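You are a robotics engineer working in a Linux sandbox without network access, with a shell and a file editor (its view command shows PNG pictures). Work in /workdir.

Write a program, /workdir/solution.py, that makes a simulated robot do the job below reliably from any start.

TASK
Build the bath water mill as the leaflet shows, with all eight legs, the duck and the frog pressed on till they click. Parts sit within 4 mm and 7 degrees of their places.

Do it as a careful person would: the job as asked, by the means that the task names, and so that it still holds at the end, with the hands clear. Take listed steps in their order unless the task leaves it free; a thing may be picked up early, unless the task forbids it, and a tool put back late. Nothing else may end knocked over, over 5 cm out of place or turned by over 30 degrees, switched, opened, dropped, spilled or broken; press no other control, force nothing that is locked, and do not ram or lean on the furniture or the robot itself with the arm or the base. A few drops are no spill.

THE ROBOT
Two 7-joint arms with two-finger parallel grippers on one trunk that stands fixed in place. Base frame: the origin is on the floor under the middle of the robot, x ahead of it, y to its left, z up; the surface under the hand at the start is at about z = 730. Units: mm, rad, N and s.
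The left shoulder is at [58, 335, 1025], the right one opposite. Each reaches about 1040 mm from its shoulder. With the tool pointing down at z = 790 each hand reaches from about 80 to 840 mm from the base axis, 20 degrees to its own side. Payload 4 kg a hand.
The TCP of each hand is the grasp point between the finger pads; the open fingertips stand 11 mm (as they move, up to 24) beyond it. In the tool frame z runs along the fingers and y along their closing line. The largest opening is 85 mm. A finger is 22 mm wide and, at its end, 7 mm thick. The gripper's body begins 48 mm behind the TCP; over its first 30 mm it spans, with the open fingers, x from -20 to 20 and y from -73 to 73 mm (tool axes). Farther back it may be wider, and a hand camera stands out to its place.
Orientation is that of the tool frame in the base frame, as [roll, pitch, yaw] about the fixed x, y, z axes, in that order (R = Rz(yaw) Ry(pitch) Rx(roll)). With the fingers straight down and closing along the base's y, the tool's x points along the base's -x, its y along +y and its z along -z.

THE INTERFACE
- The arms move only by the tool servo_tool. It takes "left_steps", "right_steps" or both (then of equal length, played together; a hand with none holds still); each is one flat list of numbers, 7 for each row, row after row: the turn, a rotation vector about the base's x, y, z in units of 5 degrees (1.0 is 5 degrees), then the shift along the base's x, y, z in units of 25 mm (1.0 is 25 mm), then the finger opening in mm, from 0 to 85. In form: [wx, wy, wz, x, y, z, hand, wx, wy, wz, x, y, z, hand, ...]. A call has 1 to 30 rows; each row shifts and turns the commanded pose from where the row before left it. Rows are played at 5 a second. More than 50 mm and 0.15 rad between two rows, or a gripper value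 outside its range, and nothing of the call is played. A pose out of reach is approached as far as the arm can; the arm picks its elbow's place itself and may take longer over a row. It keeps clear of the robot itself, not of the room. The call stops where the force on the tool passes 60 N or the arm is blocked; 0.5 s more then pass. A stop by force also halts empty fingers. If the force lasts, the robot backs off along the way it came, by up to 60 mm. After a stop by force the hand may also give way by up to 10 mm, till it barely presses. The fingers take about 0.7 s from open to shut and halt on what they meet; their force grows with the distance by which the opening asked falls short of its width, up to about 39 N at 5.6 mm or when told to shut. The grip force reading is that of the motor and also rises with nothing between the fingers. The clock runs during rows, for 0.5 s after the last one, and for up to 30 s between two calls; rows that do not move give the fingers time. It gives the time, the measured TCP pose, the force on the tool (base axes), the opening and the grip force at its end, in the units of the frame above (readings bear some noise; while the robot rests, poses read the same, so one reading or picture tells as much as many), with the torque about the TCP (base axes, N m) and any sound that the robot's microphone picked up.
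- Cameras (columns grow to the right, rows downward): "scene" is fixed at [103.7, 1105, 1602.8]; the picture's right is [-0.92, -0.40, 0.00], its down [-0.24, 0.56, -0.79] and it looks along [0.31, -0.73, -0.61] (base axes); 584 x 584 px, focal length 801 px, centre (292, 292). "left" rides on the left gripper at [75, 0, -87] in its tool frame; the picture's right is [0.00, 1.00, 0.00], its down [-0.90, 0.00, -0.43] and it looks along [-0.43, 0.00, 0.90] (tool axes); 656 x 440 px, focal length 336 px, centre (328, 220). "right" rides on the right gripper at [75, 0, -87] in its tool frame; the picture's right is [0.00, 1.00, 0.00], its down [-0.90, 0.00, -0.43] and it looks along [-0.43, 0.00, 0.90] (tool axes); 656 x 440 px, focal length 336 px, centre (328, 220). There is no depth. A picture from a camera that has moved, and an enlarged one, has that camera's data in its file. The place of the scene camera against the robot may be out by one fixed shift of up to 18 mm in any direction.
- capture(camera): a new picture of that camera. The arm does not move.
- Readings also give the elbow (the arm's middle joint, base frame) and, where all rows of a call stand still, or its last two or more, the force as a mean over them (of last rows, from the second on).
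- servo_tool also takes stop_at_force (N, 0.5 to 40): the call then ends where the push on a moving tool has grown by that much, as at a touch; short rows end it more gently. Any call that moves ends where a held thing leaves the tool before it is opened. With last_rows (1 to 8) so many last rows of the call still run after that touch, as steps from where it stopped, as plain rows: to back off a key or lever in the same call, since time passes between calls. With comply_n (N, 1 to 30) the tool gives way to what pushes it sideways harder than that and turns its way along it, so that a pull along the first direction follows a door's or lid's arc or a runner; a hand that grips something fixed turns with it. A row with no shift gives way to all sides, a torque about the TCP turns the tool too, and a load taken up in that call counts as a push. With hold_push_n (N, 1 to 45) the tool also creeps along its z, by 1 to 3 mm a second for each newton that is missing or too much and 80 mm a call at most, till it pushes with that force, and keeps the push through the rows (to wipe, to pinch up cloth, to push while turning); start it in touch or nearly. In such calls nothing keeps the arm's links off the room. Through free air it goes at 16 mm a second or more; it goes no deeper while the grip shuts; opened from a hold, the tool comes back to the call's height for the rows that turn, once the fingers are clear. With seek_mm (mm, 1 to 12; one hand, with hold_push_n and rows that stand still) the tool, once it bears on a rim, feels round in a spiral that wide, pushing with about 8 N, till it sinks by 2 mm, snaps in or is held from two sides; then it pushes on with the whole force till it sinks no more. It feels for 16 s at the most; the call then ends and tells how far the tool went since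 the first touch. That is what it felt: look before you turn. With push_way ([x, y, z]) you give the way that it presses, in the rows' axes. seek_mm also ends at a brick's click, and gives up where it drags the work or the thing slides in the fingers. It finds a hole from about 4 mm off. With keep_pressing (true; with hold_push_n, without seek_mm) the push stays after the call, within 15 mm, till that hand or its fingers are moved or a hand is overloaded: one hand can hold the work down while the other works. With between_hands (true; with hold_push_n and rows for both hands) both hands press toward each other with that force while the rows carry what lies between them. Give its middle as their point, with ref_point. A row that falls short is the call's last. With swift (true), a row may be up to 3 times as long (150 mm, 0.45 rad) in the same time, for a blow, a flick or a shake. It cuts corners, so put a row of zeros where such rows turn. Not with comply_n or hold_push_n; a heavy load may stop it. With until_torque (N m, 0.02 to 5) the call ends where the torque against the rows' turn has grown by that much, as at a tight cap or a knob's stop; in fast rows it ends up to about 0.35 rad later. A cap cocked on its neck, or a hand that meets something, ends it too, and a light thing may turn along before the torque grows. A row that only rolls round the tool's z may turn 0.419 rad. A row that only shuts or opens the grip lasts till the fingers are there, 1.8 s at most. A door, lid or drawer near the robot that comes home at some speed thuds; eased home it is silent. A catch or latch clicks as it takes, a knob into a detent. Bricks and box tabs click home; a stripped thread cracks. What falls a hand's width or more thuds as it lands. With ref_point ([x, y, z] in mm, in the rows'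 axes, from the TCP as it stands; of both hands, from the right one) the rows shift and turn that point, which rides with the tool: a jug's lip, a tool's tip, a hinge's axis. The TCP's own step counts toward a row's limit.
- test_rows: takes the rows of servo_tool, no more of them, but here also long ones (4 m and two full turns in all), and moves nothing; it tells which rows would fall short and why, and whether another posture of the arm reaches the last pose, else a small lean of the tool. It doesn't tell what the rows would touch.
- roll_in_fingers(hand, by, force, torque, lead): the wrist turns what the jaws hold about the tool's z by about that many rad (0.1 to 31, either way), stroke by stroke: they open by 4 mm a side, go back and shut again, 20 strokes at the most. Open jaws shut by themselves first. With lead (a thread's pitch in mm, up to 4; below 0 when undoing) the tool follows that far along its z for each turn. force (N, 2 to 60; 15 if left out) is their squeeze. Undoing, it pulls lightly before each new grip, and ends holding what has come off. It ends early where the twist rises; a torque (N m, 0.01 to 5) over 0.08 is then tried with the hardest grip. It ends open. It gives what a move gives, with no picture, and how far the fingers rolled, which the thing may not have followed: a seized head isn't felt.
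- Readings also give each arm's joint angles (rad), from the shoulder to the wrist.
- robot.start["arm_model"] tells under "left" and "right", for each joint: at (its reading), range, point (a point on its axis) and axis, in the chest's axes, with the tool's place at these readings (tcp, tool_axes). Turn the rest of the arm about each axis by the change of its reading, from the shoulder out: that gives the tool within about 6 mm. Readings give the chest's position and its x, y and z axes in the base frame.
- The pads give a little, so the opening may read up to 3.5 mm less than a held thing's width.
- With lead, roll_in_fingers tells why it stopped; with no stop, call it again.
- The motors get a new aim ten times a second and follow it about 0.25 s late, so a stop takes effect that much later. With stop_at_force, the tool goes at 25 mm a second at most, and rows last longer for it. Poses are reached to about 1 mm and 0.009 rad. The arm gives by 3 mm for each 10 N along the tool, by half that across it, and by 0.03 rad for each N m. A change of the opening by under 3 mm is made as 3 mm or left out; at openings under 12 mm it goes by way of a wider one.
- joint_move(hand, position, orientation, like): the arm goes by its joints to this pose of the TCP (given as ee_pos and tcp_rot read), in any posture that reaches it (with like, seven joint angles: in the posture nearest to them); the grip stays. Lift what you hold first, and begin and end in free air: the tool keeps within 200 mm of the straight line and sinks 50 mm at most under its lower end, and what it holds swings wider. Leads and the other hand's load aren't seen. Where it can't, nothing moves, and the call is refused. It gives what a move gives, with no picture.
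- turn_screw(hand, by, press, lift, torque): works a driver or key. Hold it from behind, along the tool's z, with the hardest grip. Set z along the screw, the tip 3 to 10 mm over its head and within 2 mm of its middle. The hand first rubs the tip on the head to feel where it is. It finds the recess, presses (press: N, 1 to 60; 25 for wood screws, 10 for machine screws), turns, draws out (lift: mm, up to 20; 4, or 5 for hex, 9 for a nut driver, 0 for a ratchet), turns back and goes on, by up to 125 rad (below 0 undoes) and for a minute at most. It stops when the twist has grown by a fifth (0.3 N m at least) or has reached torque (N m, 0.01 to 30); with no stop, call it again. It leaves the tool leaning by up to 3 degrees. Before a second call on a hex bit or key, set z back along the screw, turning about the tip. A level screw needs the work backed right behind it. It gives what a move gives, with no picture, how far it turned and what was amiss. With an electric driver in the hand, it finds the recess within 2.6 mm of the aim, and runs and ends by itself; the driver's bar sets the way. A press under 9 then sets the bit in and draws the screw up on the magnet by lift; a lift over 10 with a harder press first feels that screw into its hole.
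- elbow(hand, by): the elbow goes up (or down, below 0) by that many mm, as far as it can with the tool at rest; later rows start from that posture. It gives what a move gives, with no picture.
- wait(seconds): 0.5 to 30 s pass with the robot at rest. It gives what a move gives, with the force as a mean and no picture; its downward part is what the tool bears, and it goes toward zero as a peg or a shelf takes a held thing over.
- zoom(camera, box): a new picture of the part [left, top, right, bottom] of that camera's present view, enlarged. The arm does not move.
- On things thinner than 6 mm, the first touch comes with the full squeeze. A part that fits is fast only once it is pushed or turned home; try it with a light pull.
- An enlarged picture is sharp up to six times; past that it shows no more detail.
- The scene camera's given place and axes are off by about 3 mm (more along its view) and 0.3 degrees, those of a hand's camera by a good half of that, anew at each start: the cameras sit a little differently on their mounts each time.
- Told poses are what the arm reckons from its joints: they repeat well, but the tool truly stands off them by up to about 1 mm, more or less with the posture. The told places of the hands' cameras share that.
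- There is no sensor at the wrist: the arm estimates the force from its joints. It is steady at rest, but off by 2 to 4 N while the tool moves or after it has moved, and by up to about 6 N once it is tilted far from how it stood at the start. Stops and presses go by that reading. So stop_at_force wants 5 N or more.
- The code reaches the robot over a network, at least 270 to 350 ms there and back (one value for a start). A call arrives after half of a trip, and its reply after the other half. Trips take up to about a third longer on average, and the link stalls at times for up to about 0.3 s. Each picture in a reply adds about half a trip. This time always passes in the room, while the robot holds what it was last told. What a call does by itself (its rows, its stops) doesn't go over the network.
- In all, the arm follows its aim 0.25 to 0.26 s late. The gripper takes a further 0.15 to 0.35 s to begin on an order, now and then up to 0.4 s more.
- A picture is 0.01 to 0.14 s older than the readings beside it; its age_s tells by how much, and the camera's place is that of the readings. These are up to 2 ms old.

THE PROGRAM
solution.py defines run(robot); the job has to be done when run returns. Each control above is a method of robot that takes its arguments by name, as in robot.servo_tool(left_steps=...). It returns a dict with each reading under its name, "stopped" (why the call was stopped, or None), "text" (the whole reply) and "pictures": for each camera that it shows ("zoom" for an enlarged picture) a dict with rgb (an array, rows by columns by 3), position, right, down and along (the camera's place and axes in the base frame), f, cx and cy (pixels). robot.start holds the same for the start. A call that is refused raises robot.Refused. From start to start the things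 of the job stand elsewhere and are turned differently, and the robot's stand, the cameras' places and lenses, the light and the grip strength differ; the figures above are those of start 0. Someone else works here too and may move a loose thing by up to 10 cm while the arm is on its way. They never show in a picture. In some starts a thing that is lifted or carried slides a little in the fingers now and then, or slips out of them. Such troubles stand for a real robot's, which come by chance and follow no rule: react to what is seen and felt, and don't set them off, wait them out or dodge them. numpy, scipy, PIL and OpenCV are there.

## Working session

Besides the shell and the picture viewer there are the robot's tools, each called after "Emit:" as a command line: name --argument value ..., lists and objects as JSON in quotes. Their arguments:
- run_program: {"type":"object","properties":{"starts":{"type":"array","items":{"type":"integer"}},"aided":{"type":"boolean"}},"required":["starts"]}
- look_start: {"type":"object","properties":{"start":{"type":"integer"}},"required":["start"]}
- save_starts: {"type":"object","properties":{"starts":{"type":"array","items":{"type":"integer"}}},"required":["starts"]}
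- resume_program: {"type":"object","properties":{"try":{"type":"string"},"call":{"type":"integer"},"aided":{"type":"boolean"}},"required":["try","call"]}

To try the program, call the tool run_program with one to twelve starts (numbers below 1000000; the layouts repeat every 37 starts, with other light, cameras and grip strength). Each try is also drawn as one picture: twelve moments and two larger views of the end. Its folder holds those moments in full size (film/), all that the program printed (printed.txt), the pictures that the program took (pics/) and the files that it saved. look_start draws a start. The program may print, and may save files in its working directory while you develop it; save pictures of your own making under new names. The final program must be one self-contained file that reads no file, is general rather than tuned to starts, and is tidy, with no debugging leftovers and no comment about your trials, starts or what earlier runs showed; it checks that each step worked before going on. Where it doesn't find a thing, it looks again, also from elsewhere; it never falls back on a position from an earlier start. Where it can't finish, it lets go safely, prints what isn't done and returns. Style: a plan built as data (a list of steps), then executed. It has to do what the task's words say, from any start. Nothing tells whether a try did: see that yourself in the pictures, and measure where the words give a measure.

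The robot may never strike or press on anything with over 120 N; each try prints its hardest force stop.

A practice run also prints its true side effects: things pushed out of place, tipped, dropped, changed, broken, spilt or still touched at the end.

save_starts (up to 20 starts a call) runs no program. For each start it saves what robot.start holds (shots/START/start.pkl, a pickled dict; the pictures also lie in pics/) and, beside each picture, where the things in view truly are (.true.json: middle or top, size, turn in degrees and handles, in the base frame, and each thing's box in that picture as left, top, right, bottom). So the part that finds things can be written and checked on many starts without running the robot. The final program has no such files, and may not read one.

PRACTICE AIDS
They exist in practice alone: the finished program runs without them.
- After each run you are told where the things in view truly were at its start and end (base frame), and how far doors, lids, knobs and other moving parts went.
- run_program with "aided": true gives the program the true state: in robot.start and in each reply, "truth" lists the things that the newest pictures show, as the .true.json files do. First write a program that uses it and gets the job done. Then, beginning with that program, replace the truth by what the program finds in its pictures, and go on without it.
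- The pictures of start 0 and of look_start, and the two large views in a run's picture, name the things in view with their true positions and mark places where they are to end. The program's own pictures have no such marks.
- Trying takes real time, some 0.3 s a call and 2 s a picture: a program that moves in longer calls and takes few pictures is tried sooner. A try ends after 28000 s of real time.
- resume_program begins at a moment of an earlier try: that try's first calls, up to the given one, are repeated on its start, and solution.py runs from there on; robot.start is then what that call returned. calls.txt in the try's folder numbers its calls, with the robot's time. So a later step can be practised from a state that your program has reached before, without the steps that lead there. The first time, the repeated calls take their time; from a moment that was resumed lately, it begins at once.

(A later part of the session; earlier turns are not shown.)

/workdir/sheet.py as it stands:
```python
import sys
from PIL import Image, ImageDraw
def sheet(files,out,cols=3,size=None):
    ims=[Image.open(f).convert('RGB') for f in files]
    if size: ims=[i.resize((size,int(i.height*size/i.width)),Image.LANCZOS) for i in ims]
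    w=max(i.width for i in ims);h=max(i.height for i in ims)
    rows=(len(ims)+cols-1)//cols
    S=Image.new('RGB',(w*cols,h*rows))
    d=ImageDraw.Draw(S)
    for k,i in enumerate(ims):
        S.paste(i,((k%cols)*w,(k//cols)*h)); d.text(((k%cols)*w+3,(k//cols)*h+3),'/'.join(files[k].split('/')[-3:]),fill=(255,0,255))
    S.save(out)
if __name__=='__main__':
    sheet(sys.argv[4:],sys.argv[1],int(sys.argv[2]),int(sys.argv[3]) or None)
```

View /workdir/tmp/a.png

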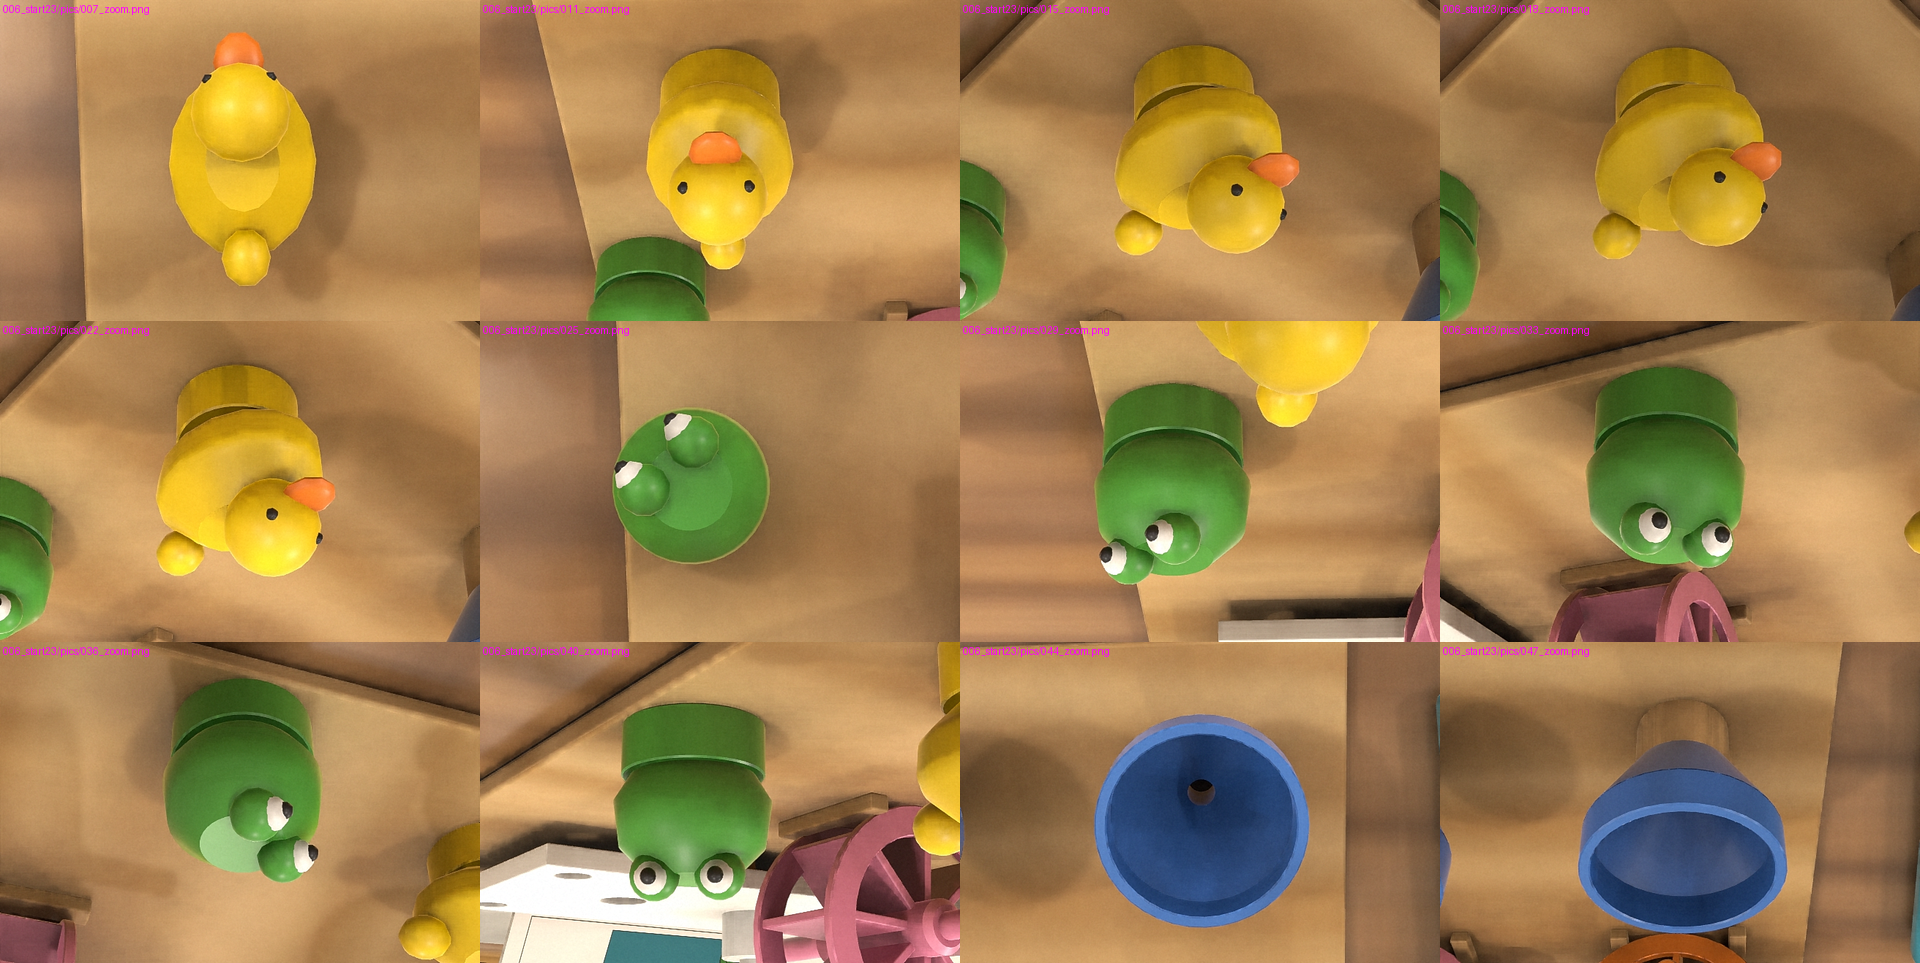

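View /workdir/tmp/b.png

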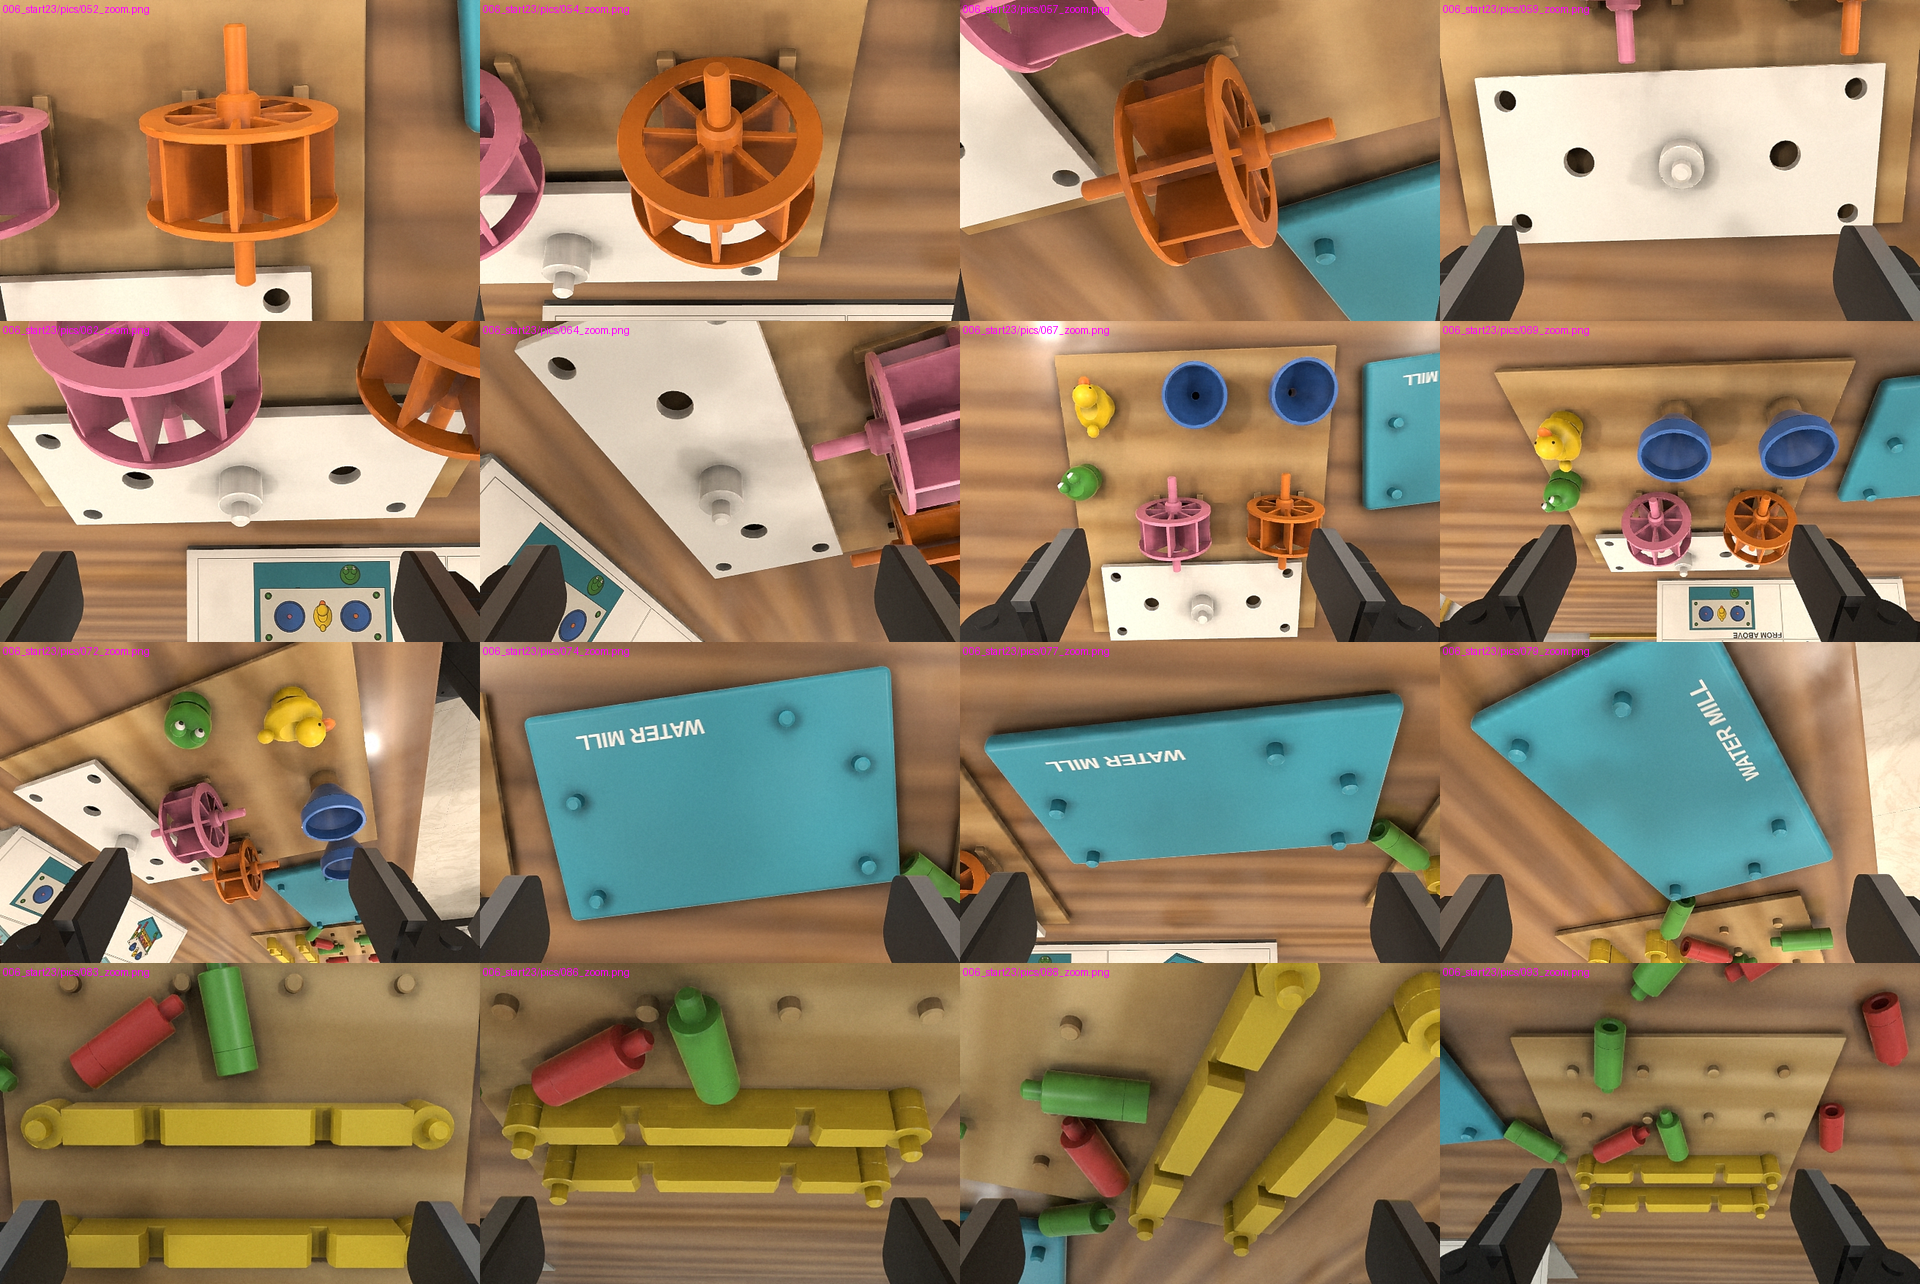

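View /workdir/tmp/c.png

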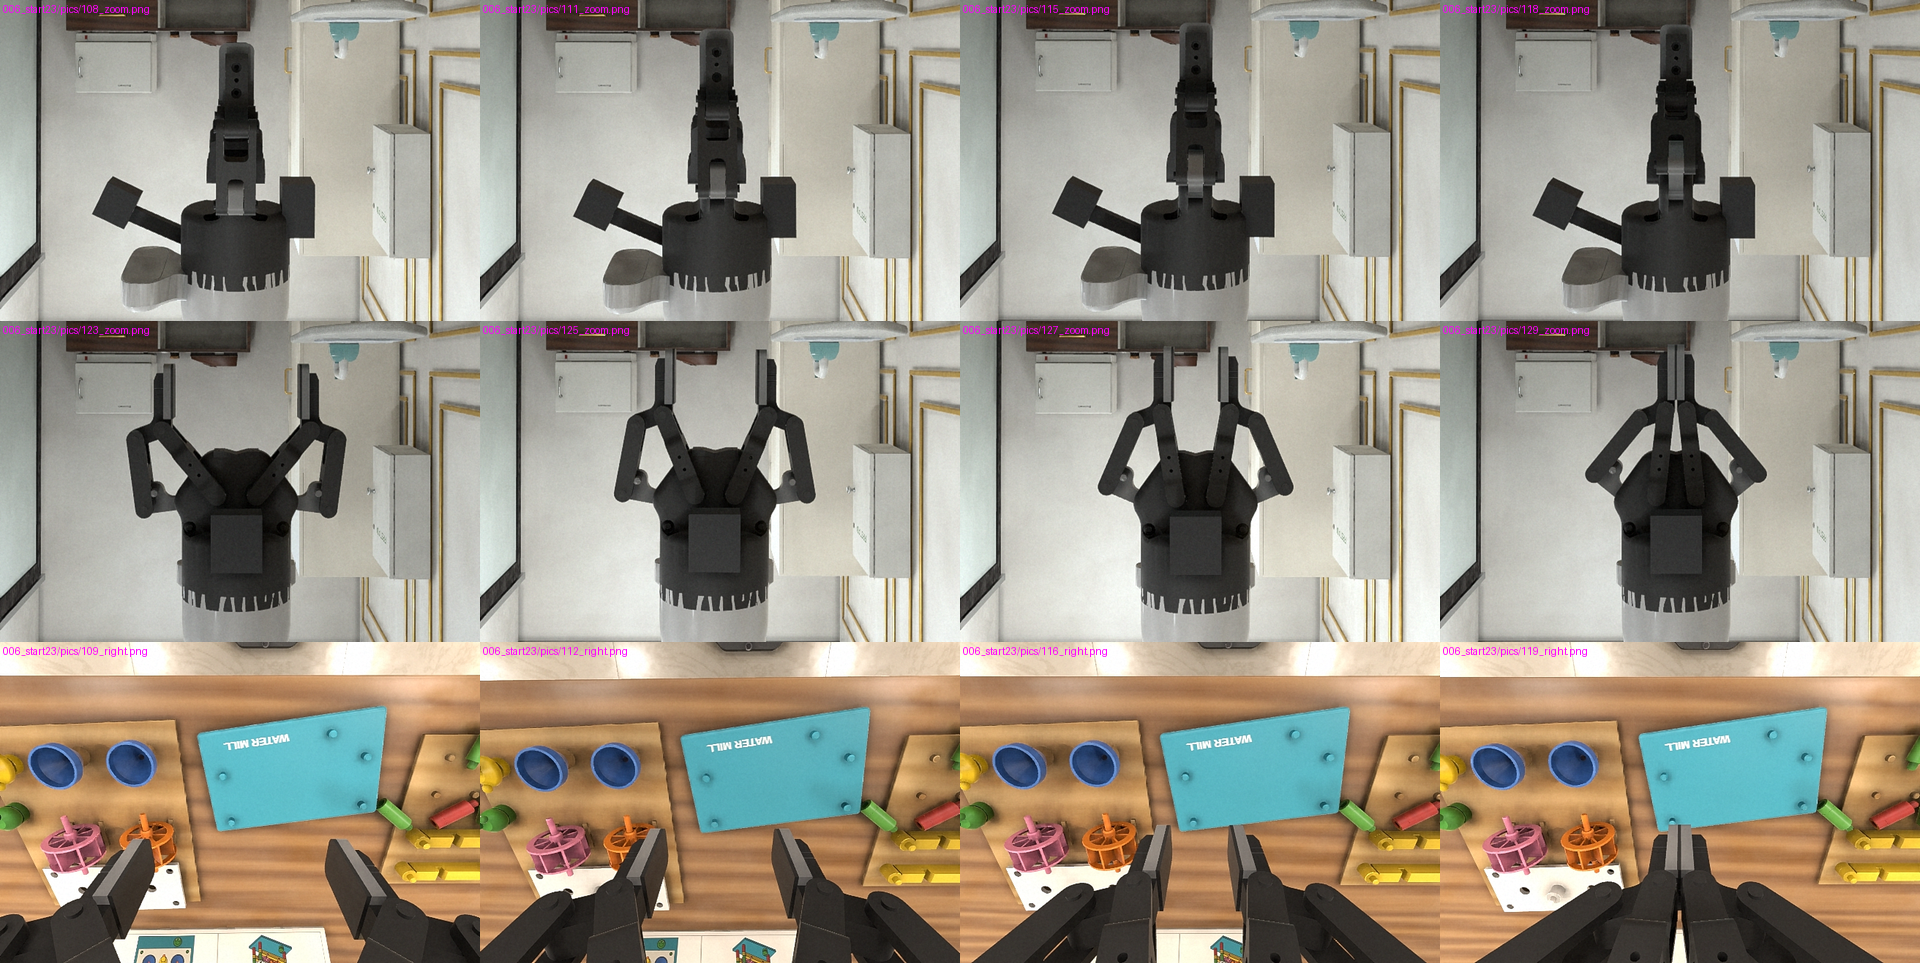

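```bash
cd /workdir; cat > dev/util.py <<'E'
import json,numpy as np,cv2,glob,pickle
from PIL import Image,ImageDraw
def load(f):
    f=f[:-4] if f.endswith('.png') else f
    p={k:(np.array(v) if isinstance(v,list) else v) for k,v in json.load(open(f+'.json')).items()}
    p['rgb']=np.array(Image.open(f+'.png').convert('RGB')); p['file']=f; return p
def proj(p,P):
    q=np.asarray(P)-p['position']; d=q@p['along']
    return np.stack([p['cx']+p['f']*(q@p['right'])/d,p['cy']+p['f']*(q@p['down'])/d],-1)
def plane(p,O,U,V,ur,vr,s=3,grid=10,gamma=1,lab=20):
    a,b=np.meshgrid(np.arange(ur[0],ur[1],1/s),np.arange(vr[1],vr[0],-1/s))
    uv=proj(p,np.array(O)+a[...,None]*np.array(U)+b[...,None]*np.array(V))-.5
    im=cv2.remap(p['rgb'],uv[...,0].astype('f4'),uv[...,1].astype('f4'),cv2.INTER_CUBIC)
    im=Image.fromarray((255*(im/255.)**gamma).astype('u1')); d=ImageDraw.Draw(im,'RGBA')
    for u in range(int(np.ceil(ur[0]/grid))*grid,ur[1],grid):
        d.line([((u-ur[0])*s,0),((u-ur[0])*s,im.height)],fill=(255,0,0,110 if u%lab==0 else 40))
        if u%lab==0: d.text(((u-ur[0])*s+2,12),str(u),fill=(0,0,255))
    for v in range(int(np.ceil(vr[0]/grid))*grid,vr[1],grid):
        d.line([(0,(vr[1]-v)*s),(im.width,(vr[1]-v)*s)],fill=(255,0,0,110 if v%lab==0 else 40))
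        if v%lab==0: d.text((2,(vr[1]-v)*s),str(v),fill=(0,0,255))
    return im
E
python3 - <<'E'
import sys; sys.path.insert(0,'dev')
from util import *
d='runs/006_start23/pics/'
plane(load(d+'118_zoom'),[420,-100,981],[-1,0,0],[0,0,-1],(-70,120),(-190,35),gamma=.6).save('tmp/g0.png')
plane(load(d+'123_zoom'),[420,-100,979.4],[-1,0,0],[0,0,-1],(-95,95),(-190,35),gamma=.6).save('tmp/g1.png')
plane(load(d+'127_zoom'),[420,-100,980.5],[-1,0,0],[0,0,-1],(-95,95),(-190,35),gamma=.6).save('tmp/g2.png')
E
python3 sheet.py tmp/a.png 3 0 tmp/g[012].png
```

```text
(no output)
```

View /workdir/tmp/a.png

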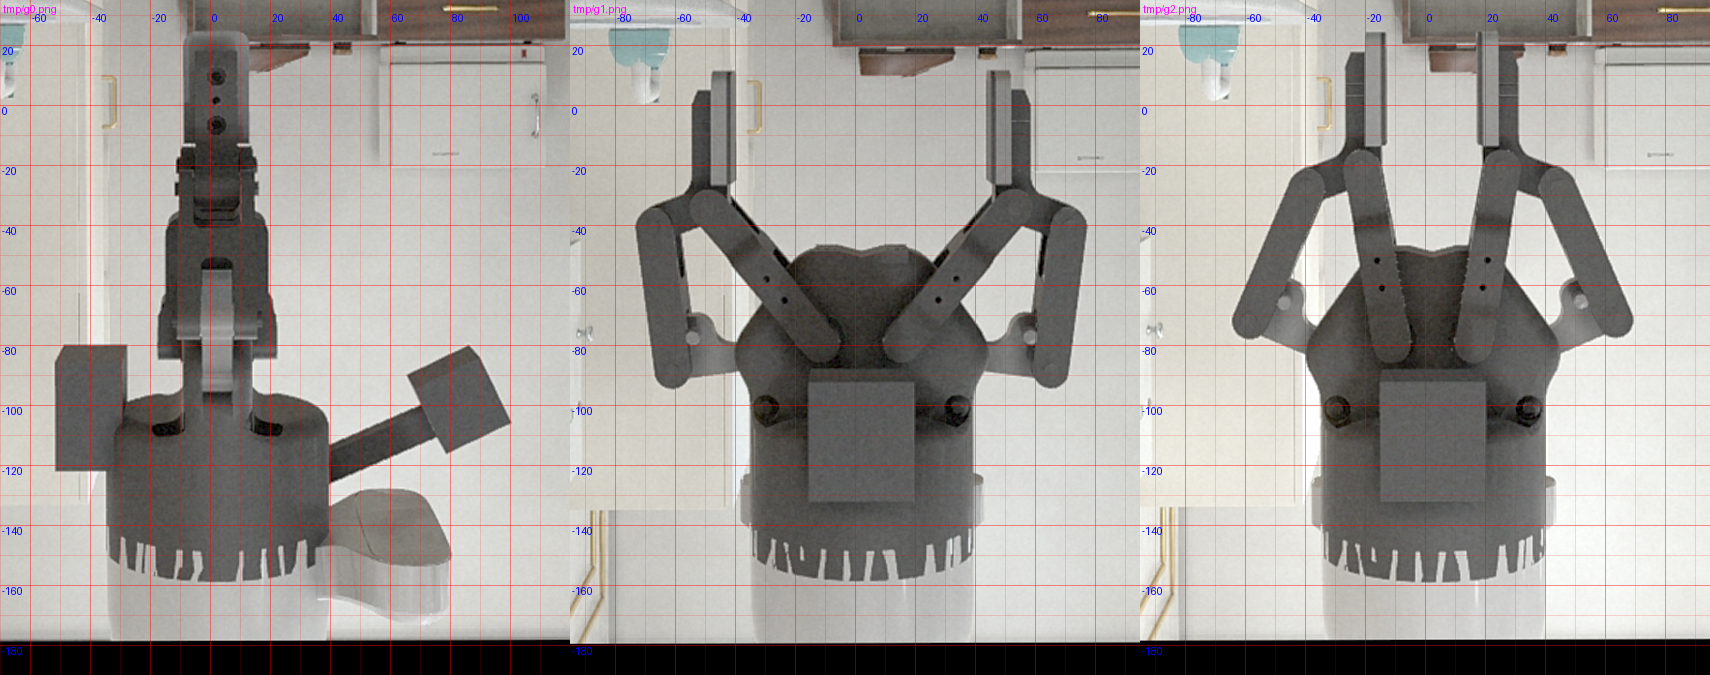

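```bash
cd /workdir; mkdir -p src; cat > src/10_geom.py <<'E'
import itertools

import cv2
import numpy as np
from scipy import ndimage
from scipy.spatial.transform import Rotation

# ---------------------------------------------------------------- geometry

EX, EY, EZ = np.eye(3)
TABLE = 730.0


def unit(v):
    v = np.asarray(v, float)
    return v / np.maximum(np.linalg.norm(v, axis=-1, keepdims=True), 1e-12)


def turn(axis, degrees):
    """Rotation matrices about an axis; degrees may be an array."""
    return Rotation.from_rotvec(np.radians(np.multiply.outer(degrees, unit(axis)))).as_matrix()


def log_rot(rot):
    return Rotation.from_matrix(rot).as_rotvec()


def exp_rot(vec):
    return Rotation.from_rotvec(vec).as_matrix()


def angle(a, b):
    """Angle between two directions in degrees."""
    return np.degrees(np.arccos(np.clip(np.sum(unit(a) * unit(b), -1), -1, 1)))


def align(a, b):
    """The least rotation that takes direction a to direction b."""
    return exp_rot(unit(np.cross(a, b) + 1e-12 * np.roll(a, 1)) * np.radians(angle(a, b)))


def pose(at=(0, 0, 0), rot=np.eye(3)):
    """Homogeneous transforms from positions and rotations (either may be a stack)."""
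    at, rot = np.asarray(at, float), np.asarray(rot, float)
    out = np.zeros(np.broadcast_shapes(at.shape[:-1], rot.shape[:-2]) + (4, 4))
    out[..., :3, :3], out[..., :3, 3], out[..., 3, 3] = rot, at, 1
    return out


def inverse(t):
    rot = np.swapaxes(t[..., :3, :3], -1, -2)
    return pose(-(rot @ t[..., :3, 3:])[..., 0], rot)


def apply(t, points):
    return np.asarray(points, float) @ np.swapaxes(t[..., :3, :3], -1, -2) + t[..., None, :3, 3]


def point(t, p):
    return t[..., :3, :3] @ np.asarray(p, float) + t[..., :3, 3]


def shifted(t, by):
    return pose(t[..., :3, 3] + by, t[..., :3, :3])


def turned(t, rot, about):
    return pose(rot @ (t[:3, 3] - about) + about, rot @ t[:3, :3])


def heading(v):
    return np.degrees(np.arctan2(v[..., 1], v[..., 0]))


def grid(*axes):
    return np.stack(np.meshgrid(*axes, indexing='ij'), -1).reshape(-1, len(axes)).astype(float)


E
cat > src/20_shapes.py <<'E'
# ---------------------------------------------------------------- shapes of the parts

OTHER, RED, PINK, ORANGE, YELLOW, GREEN, TEAL, BLUE, WHITE, DARK, TAN = range(11)


def lathe(profile, at=(0, 0, 0), stretch=(1, 1, 1), sides=32):
    """Corners of a convex solid of revolution about z, from (radius, height) pairs."""
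    a = np.arange(sides) * 2 * np.pi / sides
    rings = [np.stack([r * np.cos(a), r * np.sin(a), np.full(sides, z)], 1) for r, z in profile]
    return np.concatenate(rings) * stretch + at


def rod(r, z0, z1, x=0, y=0):
    return lathe([(r, z0), (r, z1)], (x, y, 0))


def ball(radii, at):
    a = np.radians(np.arange(-81, 82, 18))
    return lathe(zip(np.cos(a), np.sin(a)), at, radii, 16)


def block(x, y, z):
    return grid(x, y, z)


def stud(z, x=0, y=0):
    return lathe([(5, 0), (5, 10.7), (3.3, 13)], (x, y, z))


class Shape:
    """Convex solids as (colour, corners); a solid of colour -c hides outlines of colour c but has none."""

    def __init__(self, solids, holes=()):
        self.solids, self.holes = list(solids), list(holes)
        self.corners = np.concatenate([c for _, c in self.solids])
        self.colour = self.solids[0][0]
        self.middle = (self.corners.min(0) + self.corners.max(0)) / 2
        self.reach = np.linalg.norm(self.corners - self.middle, axis=1).max()


E
cat > src/30_vision.py <<'E'
# ---------------------------------------------------------------- pictures

WOOD = np.array([134.0, 101.0, 70.0])
HUES = {  # colour: hue from, hue to, least saturation
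    TAN: (31.5, 42, 0.36), RED: (-7, 12, 0.36), PINK: (-50, -7, 0.2), ORANGE: (13, 31, 0.67),
    YELLOW: (41.5, 62, 0.52), GREEN: (72, 145, 0.25), TEAL: (168, 203, 0.25), BLUE: (207, 250, 0.28)}
PAINTS = (RED, PINK, ORANGE, YELLOW, GREEN, TEAL, BLUE)


def wood_gain(pictures):
    """Channel gains that give the table top its usual colour."""
    rgb = np.concatenate([p['rgb'][::4, ::4].reshape(-1, 3) for p in pictures])
    hsv = cv2.cvtColor(rgb[None], cv2.COLOR_RGB2HSV_FULL)[0]
    wood = rgb[(hsv[:, 0] < 35) & (hsv[:, 1] > 50) & (hsv[:, 1] < 170) & (hsv[:, 2] > 40)]
    return WOOD / np.median(wood, 0) if len(wood) > 200 else np.ones(3)


class View:
    """One picture with its camera, and a colour class for each pixel."""

    def __init__(self, picture, gain, shift=np.zeros(3)):
        self.axes = np.array([picture[k] for k in ('right', 'down', 'along')], float)
        self.eye = np.asarray(picture['position'], float) + shift @ self.axes
        self.f, self.centre = picture['f'], np.array([picture['cx'], picture['cy']]) - 0.5
        self.rgb = cv2.GaussianBlur(picture['rgb'].astype('f4') * gain.astype('f4'), (0, 0), 0.7)
        self.size = np.array(self.rgb.shape[1::-1])
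        h, s, v = cv2.split(cv2.cvtColor(self.rgb / 255, cv2.COLOR_RGB2HSV))
        h = (h + 90) % 360 - 90
        label = np.zeros(h.shape, 'u1')
        for colour, (low, high, least) in HUES.items():
            label[(h >= low) & (h < high) & (s > least) & (v > 0.06)] = colour
        label[(s < 0.24) & (v > 0.5)] = WHITE
        label[((s < 0.3) & (v < 0.33) & ~np.isin(label, PAINTS)) | (v < 0.06)] = DARK
        self.label = np.pad(label, 1, constant_values=DARK)

    def local(self, points):
        return (points - self.eye) @ self.axes.T

    def pixels(self, local):
        return local[..., :2] * (self.f / np.maximum(local[..., 2:], 1e-3)) + self.centre

    def project(self, points):
        return self.pixels(self.local(points))

    def classes(self, uv):
        """Colour classes at pixels; outside the picture counts as hidden (DARK)."""
        i = np.clip(uv + 1.5, 0, self.size + 1).astype(int)
        return self.label[i[..., 1], i[..., 0]]

    def rays(self, uv):
        return np.concatenate([(uv - self.centre) / self.f, np.ones(uv.shape[:-1] + (1,))], -1) @ self.axes


def before_camera(local, near=15.0):
    """Cuts a convex solid at the camera's near plane."""
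    front = local[:, 2] > near
    if front.all() or not front.any():
        return local[front]
    a, b = local[front][:, None], local[~front][None]
    cut = a + (b - a) * (a[..., 2:] - near) / (a[..., 2:] - b[..., 2:])
    return np.concatenate([local[front], cut.reshape(-1, 3)])


def hull_of(view, local):
    """A convex solid's outline: corners (camera frame), outward normals and offsets of its sides."""
    uv = view.pixels(local)
    order = cv2.convexHull(uv.astype('f4'), returnPoints=False)[:, 0]
    side = uv[np.roll(order, -1)] - uv[order]
    normal = unit(side[:, ::-1] * (1, -1))
    return local[order], normal, np.sum(normal * uv[order], 1)


def along_hull(corners, normal, spacing):
    side = np.roll(corners, -1, 0) - corners
    length = np.linalg.norm(side, axis=1) + 1e-9
    ends = np.cumsum(length)
    at = np.arange(spacing / 2, ends[-1], spacing)
    i = np.searchsorted(ends, at)
    return corners[i] + side[i] * (1 - (ends[i] - at) / length[i])[:, None], normal[i]


def outline(shape, where, view):
    """Points on a shape's outline in a view: camera-frame points, pixels, normals, colours."""
    to_camera = inverse(pose(view.eye, view.axes.T)) @ where
    spacing = np.clip(shape.reach / 22, 1.2, 3.0)
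    hulls = []
    for colour, corners in shape.solids:
        local = before_camera(apply(to_camera, corners))
        if len(local) > 2:
            hulls.append((colour, *hull_of(view, local)))
    found = [(*along_hull(h[1], h[2], spacing), h[0]) for h in hulls if h[0] > 0]
    if not found:
        return np.zeros((0, 3)), np.zeros((0, 2)), np.zeros((0, 2)), np.zeros(0, int)
    local, normal = np.concatenate([f[0] for f in found]), np.concatenate([f[1] for f in found])
    colours = np.concatenate([np.full(len(f[0]), f[2]) for f in found])
    beyond = view.pixels(local) + 2.0 * normal
    keep = np.all((beyond > 5) & (beyond < view.size - 6), 1)
    for colour, _, normals, offsets in hulls:
        test = np.flatnonzero(keep & (colours == abs(colour)))
        keep[test] = (beyond[test] @ normals.T - offsets).max(1, initial=-1) > 0
    local, normal, colours = local[keep], normal[keep], colours[keep]
    for top, bottom in shape.holes:
        top, bottom = apply(to_camera, top), apply(to_camera, bottom)
        if min(top[:, 2].min(), bottom[:, 2].min()) > 15:
            rim, out = along_hull(*hull_of(view, top)[:2], spacing / 2)
            _, normals, offsets = hull_of(view, bottom)
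            uv = view.pixels(rim)
            clear = ((uv - 2 * out) @ normals.T - offsets).max(1) < -2
            clear &= np.all((uv > 5) & (uv < view.size - 6), 1)
            local, normal = np.concatenate([local, rim[clear]]), np.concatenate([normal, -out[clear]])
            colours = np.concatenate([colours, np.full(clear.sum(), shape.colour)])
    return local, view.pixels(local), normal, colours


def find_edges(view, uv, normal, colours, reach):
    """How many pixels outward the colour's edge lies from each point (NaN: none within reach)."""
    t = np.arange(-reach - 3, reach + 4)
    seen = view.classes(uv[:, None] + t[:, None] * normal[:, None])
    inside = np.cumsum(seen == colours[:, None], 1)
    inside = np.pad(inside, ((0, 0), (1, 0)))
    step = (2 * inside[:, 3:-3] - inside[:, :-6] - inside[:, 6:]) / 3
    at = t[2:-3] + 0.5
    best = np.argmax(np.where(step > 0.6, step - 0.6 * np.abs(at) / reach, -9), 1)
    rows = np.arange(len(uv))
    valid = (step[rows, best] > 0.6) & ((seen[rows, best + 5] != DARK) | (colours == WHITE))
    fine = at[best][:, None] + np.arange(-3, 3.1, 0.5)
    spots = (uv[:, None] + fine[..., None] * normal[:, None]).astype('f4')
    rgb = cv2.remap(view.rgb, spots[..., 0], spots[..., 1], cv2.INTER_LINEAR, borderMode=cv2.BORDER_REPLICATE)
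    way = unit(rgb[:, :2].mean(1) - rgb[:, -2:].mean(1))
    slope = np.maximum(np.sum((rgb[:, :-2] - rgb[:, 2:]) * way[:, None], -1), 0)
    slope = np.maximum(slope - 0.35 * slope.max(1, keepdims=True), 0) + 1e-6
    return np.where(valid, np.sum(slope * fine[:, 1:-1], 1) / slope.sum(1), np.nan)


def edge_terms(shape, where, view, reach_mm):
    """The outline's misses in mm, their derivatives by a turn and a shift of the shape, and pixel sizes."""
    local, uv, normal, colours = outline(shape, where, view)
    if len(uv) == 0:
        return np.zeros(0), np.zeros((0, 6)), np.zeros(0)
    scale = local[:, 2] / view.f
    miss = find_edges(view, uv, normal, colours, int(np.clip(reach_mm / np.median(scale), 2.5, 70))) * scale
    ok = ~np.isnan(miss)
    local, normal = local[ok], normal[ok]
    way = np.c_[normal, -np.sum(normal * local[:, :2], 1) / local[:, 2]] @ view.axes
    arm = local @ view.axes + view.eye - point(where, shape.middle)
    return miss[ok], np.c_[np.cross(arm, way), way], scale[ok]


COARSE, FINE = (9, 6, 4, 2.5, 1.5, 1, 0.8), (2.5, 1.5, 1, 0.8)
FREE = (30, 30, 30, 30, 30, 30)
FLAT = (0.15, 0.15, 20, 30, 30, 0.6)


def fit(shape, start, views, spread=FREE, reaches=COARSE, prior=None, slack=0.5):
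    """Moves a shape until its outline lies on its colours' edges.

    spread: how far (degrees about, mm along the base axes) it is expected to be from the prior pose.
    slack: how far (mm) each of several views may be out against the others.
    """
    where, prior = start, start if prior is None else prior
    stiff = 1 / (np.array(spread) * np.repeat([np.pi / 180, 1], 3)) ** 2
    for reach in reaches:
        terms = [t for t in (edge_terms(shape, where, v, reach) for v in views) if len(t[0]) > 3]
        off = np.r_[log_rot(prior[:3, :3] @ where[:3, :3].T),
                    point(prior, shape.middle) - point(where, shape.middle)]
        move, drifts = np.zeros(6), np.zeros((len(terms), 3))
        for band in (1.0, 0.5, 0.3):
            lhs, rhs, parts = np.diag(stiff), stiff * off, []
            for (miss, slope, scale), drift in zip(terms, drifts):
                rest = miss - slope @ move - slope[:, 3:] @ drift
                noise = 0.5 * scale + 0.06
                weight = 1 / (1 + (rest / np.maximum(band * band * reach, noise)) ** 2) ** 2
                weight /= 4 * noise ** 2 + (0.4 * max(reach - 1.5, 0)) ** 2
                h, g = slope.T @ (slope * weight[:, None]), slope.T @ (weight * miss)
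                give = np.linalg.inv(h[3:, 3:] + np.eye(3) / (slack if len(terms) > 1 else 1e-3) ** 2)
                lhs, rhs = lhs + h - h[:, 3:] @ give @ h[3:], rhs + g - h[:, 3:] @ give @ g[3:]
                parts.append((give, h, g))
            move = np.linalg.solve(lhs, rhs)
            drifts = [give @ (g[3:] - h[3:] @ move) for give, h, g in parts]
        where = shifted(turned(where, exp_rot(move[:3]), point(where, shape.middle)), move[3:])
    return where


def agreement(shape, where, views, within=0.7):
    """Shares of the outline in view that lie on an edge of its colour, and that lie on bare ground."""
    hits = bare = total = 0
    for view in views:
        local, uv, normal, colours = outline(shape, where, view)
        if len(uv) == 0:
            continue
        near = np.maximum(within * view.f / local[:, 2], 1.2)
        miss = find_edges(view, uv, normal, colours, int(np.median(near)) + 2)
        under = view.classes(uv - normal * (near[:, None] + 1))
        hit = np.abs(miss) < near
        hits += hit.sum()
        bare += np.sum(~hit & (under != colours) & np.isin(under, (OTHER, TAN)))
        total += len(uv)
    return hits / max(total, 12), bare / max(total, 12)


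E
cat > dev/shapefit.py <<'E'
import sys; sys.path.insert(0,'/workdir/dev')
from util import *
for f in ('10_geom','20_shapes','30_vision'): exec(open(f'/workdir/src/{f}.py').read())
from scipy.optimize import least_squares
PAL=np.array([(90,60,40),(255,0,0),(255,130,220),(255,130,0),(255,255,0),(0,220,0),(0,200,200),(0,0,255),(255,255,255),(0,0,0),(190,160,110)],'u1')
def views(run,nums,hand):
    d=f'/workdir/runs/{run}/pics/'; g=wood_gain([load(d+'000_'+hand)])
    return [View(load(glob.glob(d+f'{n:03d}_*.png')[0]),g) for n in nums]
def draw(v,items,lab=False):
    im=(PAL[v.label[1:-1,1:-1]] if lab else np.clip(v.rgb,0,255).astype('u1')).copy()
    for sh,T in items:
        l,uv,n,c=outline(sh,T,v)
        for u in uv: cv2.circle(im,(int(u[0]*16),int(u[1]*16)),14,(255,0,255),-1,cv2.LINE_AA,4)
    return im
def tile(ims,cols,out,w=None):
    if w: ims=[cv2.resize(i,(w,int(i.shape[0]*w/i.shape[1])),interpolation=cv2.INTER_AREA) for i in ims]
    H=max(i.shape[0] for i in ims);W=max(i.shape[1] for i in ims); S=np.zeros((H*((len(ims)+cols-1)//cols),W*cols,3),'u1')
    for k,i in enumerate(ims): S[k//cols*H:k//cols*H+i.shape[0],k%cols*W:k%cols*W+i.shape[1]]=i
    Image.fromarray(S).save(out)
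def shapefit(make,par,obs,fixed=(),rounds=(3,2,1,.7,.7),slack=.5):
    """obs: list of (T, views). returns par, poses"""
    names=[k for k in par if k not in fixed]; par=dict(par); par0=dict(par)
    Ts=[fit(make(**par),T,vs,slack=1.5) for T,vs in obs]; D=[np.zeros((len(vs)+2,3)) for T,vs in obs]
    for reach in rounds:
        sh=make(**par); E=[]
        for k,(T0,vs) in enumerate(obs):
            for j,v in enumerate(vs):
                T=shifted(Ts[k],D[k][j]); l,uv,n,c=outline(sh,T,v)
                if len(uv)<4: continue
                sc=l[:,2]/v.f; m=find_edges(v,uv,n,c,int(max(3,reach/np.median(sc)))); ok=~np.isnan(m)
                tc=inverse(pose(v.eye,v.axes.T))@T
                sd=np.array([np.abs((uv@h[1].T-h[2]).max(1)) for h in [hull_of(v,apply(tc,x)) for x in [x for cc,x in sh.solids]+[t for t,b in sh.holes]]])
                E.append((k,j,(uv+m[:,None]*n)[ok],sc[ok],sd.argmin(0)[ok]))
        def unpack(x):
            p=dict(par); p.update({n:par[n]+x[i] for i,n in enumerate(names)}); i=len(names); T2=[];D2=[]
            for k in range(len(obs)):
                T2.append(shifted(turned(Ts[k],exp_rot(x[i:i+3]/30),point(Ts[k],sh.middle)),x[i+3:i+6])); i+=6
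                n=len(obs[k][1]); D2.append(D[k][:n]+x[i:i+3*n].reshape(n,3)); i+=3*n
            return p,T2,D2
        def res(x):
            p,T2,D2=unpack(x); s=make(**p); out=[]; sol=[x for cc,x in s.solids]+[t for t,b in s.holes]
            for k,j,e,sc,who in E:
                v=obs[k][1][j]; tc=inverse(pose(v.eye,v.axes.T))@shifted(T2[k],D2[k][j]); r=np.zeros(len(e))
                for w in set(who):
                    h=hull_of(v,apply(tc,sol[w])); r[who==w]=(e[who==w]@h[1].T-h[2]).max(1)
                r=r*sc/(.5*sc+.06); out.append(np.sign(r)*np.sqrt(np.log1p(r*r))*.5)
            return np.concatenate(out+[d.ravel()/slack for d in D2]+[np.array([p[n]-par0[n] for n in names])/3,x*.02])
        n=len(names)+sum(6+3*len(vs) for T,vs in obs); x=np.zeros(n)
        for it in range(3):
            r0=res(x); J=np.array([(res(x+np.eye(n)[i]*.01)-r0)/.01 for i in range(n)]).T
            for lam in (.1,3,30,300):
                dx=-np.linalg.solve(J.T@J+lam*np.eye(n),J.T@r0)
                if (res(x+dx)**2).sum()<(r0**2).sum(): x=x+dx; break
        par,Ts,D=unpack(x)
    sd=np.sqrt(np.diag(np.linalg.inv(J.T@J)))
    print({n:f'{par[n]:.2f}±{sd[i]:.2f}' for i,n in enumerate(names)},'rms',np.sqrt(np.mean(r0**2)).round(2))
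    for T,d in zip(Ts,D): print('  at',T[:3,3].round(1),'mid',point(T,sh.middle).round(1),'rpy',Rotation.from_matrix(T[:3,:3]).as_euler('xyz',degrees=True).round(1),'drift',np.abs(d).max(0).round(1))
    sh=make(**par)
    return par,[draw(v,[(sh,shifted(Ts[k],D[k][j]))]) for k,(T,vs) in enumerate(obs) for j,v in enumerate(vs)]
E
cat > dev/m1.py <<'E'
from shapefit import *
A='005_start0';B='006_start23'
def leg(r=10.5,h=48,sr=5,sh=58.7,tr=3.3,H=61): return Shape([(GREEN,rod(r,0,h)),(GREEN,lathe([(sr,h-1),(sr,sh),(tr,H)]))])
def lying(c,yaw,half): 
    R=turn(EZ,yaw)@turn(EX,90); return pose(np.array(c)-R[:,2]*half,R)
obs=[(lying([427,527,741],-47,30.5),views(A,[47,51],'left')),(lying([570,327,749],167,30.5),views(A,[44,55,58],'left')),(lying([504,264,748],101,30.5),views(B,[83,86,88],'left'))]
p,ims=shapefit(leg,dict(r=10.5,h=48,sr=5,sh=58.7,tr=3.3,H=61),obs,fixed=['H'])
def base(L=120,W=75,H=14,r=3,rb=3):
    return Shape([(TEAL,np.concatenate([ball((r,r,r),(x*(L-r),y*(W-r),z)) for x in(-1,1) for y in(-1,1) for z in (rb,H-r)]))])
p,i2=shapefit(base,dict(L=120,W=75,H=14,r=3,rb=3),[(pose([460,-25,730],turn(EZ,-82)),views(B,[74,77,79],'right')),(pose([460,-25,730],turn(EZ,-82)),views(B,[98,101,103],'left')),(pose([593,100,730],turn(EZ,-157)),views(A,[61,64],'left'))],fixed=['L'])
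def beam(L=95,r=11,h=22,w=8.5,h2=22,H=35,sr=5): return Shape([(YELLOW,block((-L,L),(-w,w),(0,h2)))]+[(YELLOW,s) for x in(-L,L) for s in (rod(r,0,h,x),lathe([(sr,h-1),(sr,H-2.3),(sr-1.7,H)],(x,0,0)))])
p,i3=shapefit(beam,dict(L=95,r=11,h=22,w=8.5,h2=22,H=35,sr=5),[(pose([560,270,738],turn(EZ,-90)),views(B,[83,86,88],'left')),(pose([610,370,738],turn(EZ,-90)),views(A,[55,58],'left'))])
vs=views(B,[67,69],'right')+views(A,[0],'left')+views(B,[93],'left')
tile([ims[1],ims[5],i2[1],i2[2],i3[1],i3[2]]+[draw(v,[],True) for v in vs[:3]],3,'/workdir/tmp/a.png',600)
E
cd dev; time python3 m1.py
```

```text
{'r': '10.44±0.03', 'h': '49.60±0.12', 'sr': '4.96±0.05', 'sh': '59.01±0.22', 'tr': '2.93±0.27'} rms 0.35
  at [448.6 549.7 740.3] mid [426.3 528.8 740.2] rpy [ 90.1   0.8 -46.9] drift [0.3 0.3 0.3]
  at [562.7 299.4 748.1] mid [569.6 329.1 748.1] rpy [ 90.  -17.9 166.9] drift [0.4 0.2 0.1]
  at [476.1 258.  747.9] mid [506.1 263.8 748.5] rpy [ 88.7 -33.4 101.9] drift [0.1 0.1 0.4]
{'W': '75.04±0.05', 'H': '12.94±2.11', 'r': '5.65±0.29', 'rb': '4.12±2.11'} rms 0.19
  at [459.2 -22.9 734.4] mid [459.2 -23.  740.1] rpy [ -0.    0.2 -81.8] drift [0.5 0.8 0.4]
  at [461.1 -26.6 732.2] mid [461.2 -26.6 738. ] rpy [ -0.1   0.1 -82.2] drift [1.4 0.1 0.4]
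  at [592.3 102.2 733.4] mid [592.3 102.2 739.1] rpy [-1.000e-01  2.000e-01 -1.568e+02] drift [0.3 0.1 0.4]
{'L': '94.31±0.22', 'r': '10.84±0.07', 'h': '23.19±0.18', 'w': '8.94±0.06', 'h2': '23.02±0.17', 'H': '34.60±0.25', 'sr': '4.92±0.13'} rms 0.33
  at [561.  269.1 738.1] mid [560.8 269.1 755.4] rpy [  0.7   0.2 -90.2] drift [1.  0.1 0.4]
  at [608.6 372.  739.7] mid [608.6 371.9 757. ] rpy [ -0.2   0.  -90. ] drift [0.6 0.2 0.1]
real	0m6.231s
user	0m8.328s
sys	0m0.294s
```

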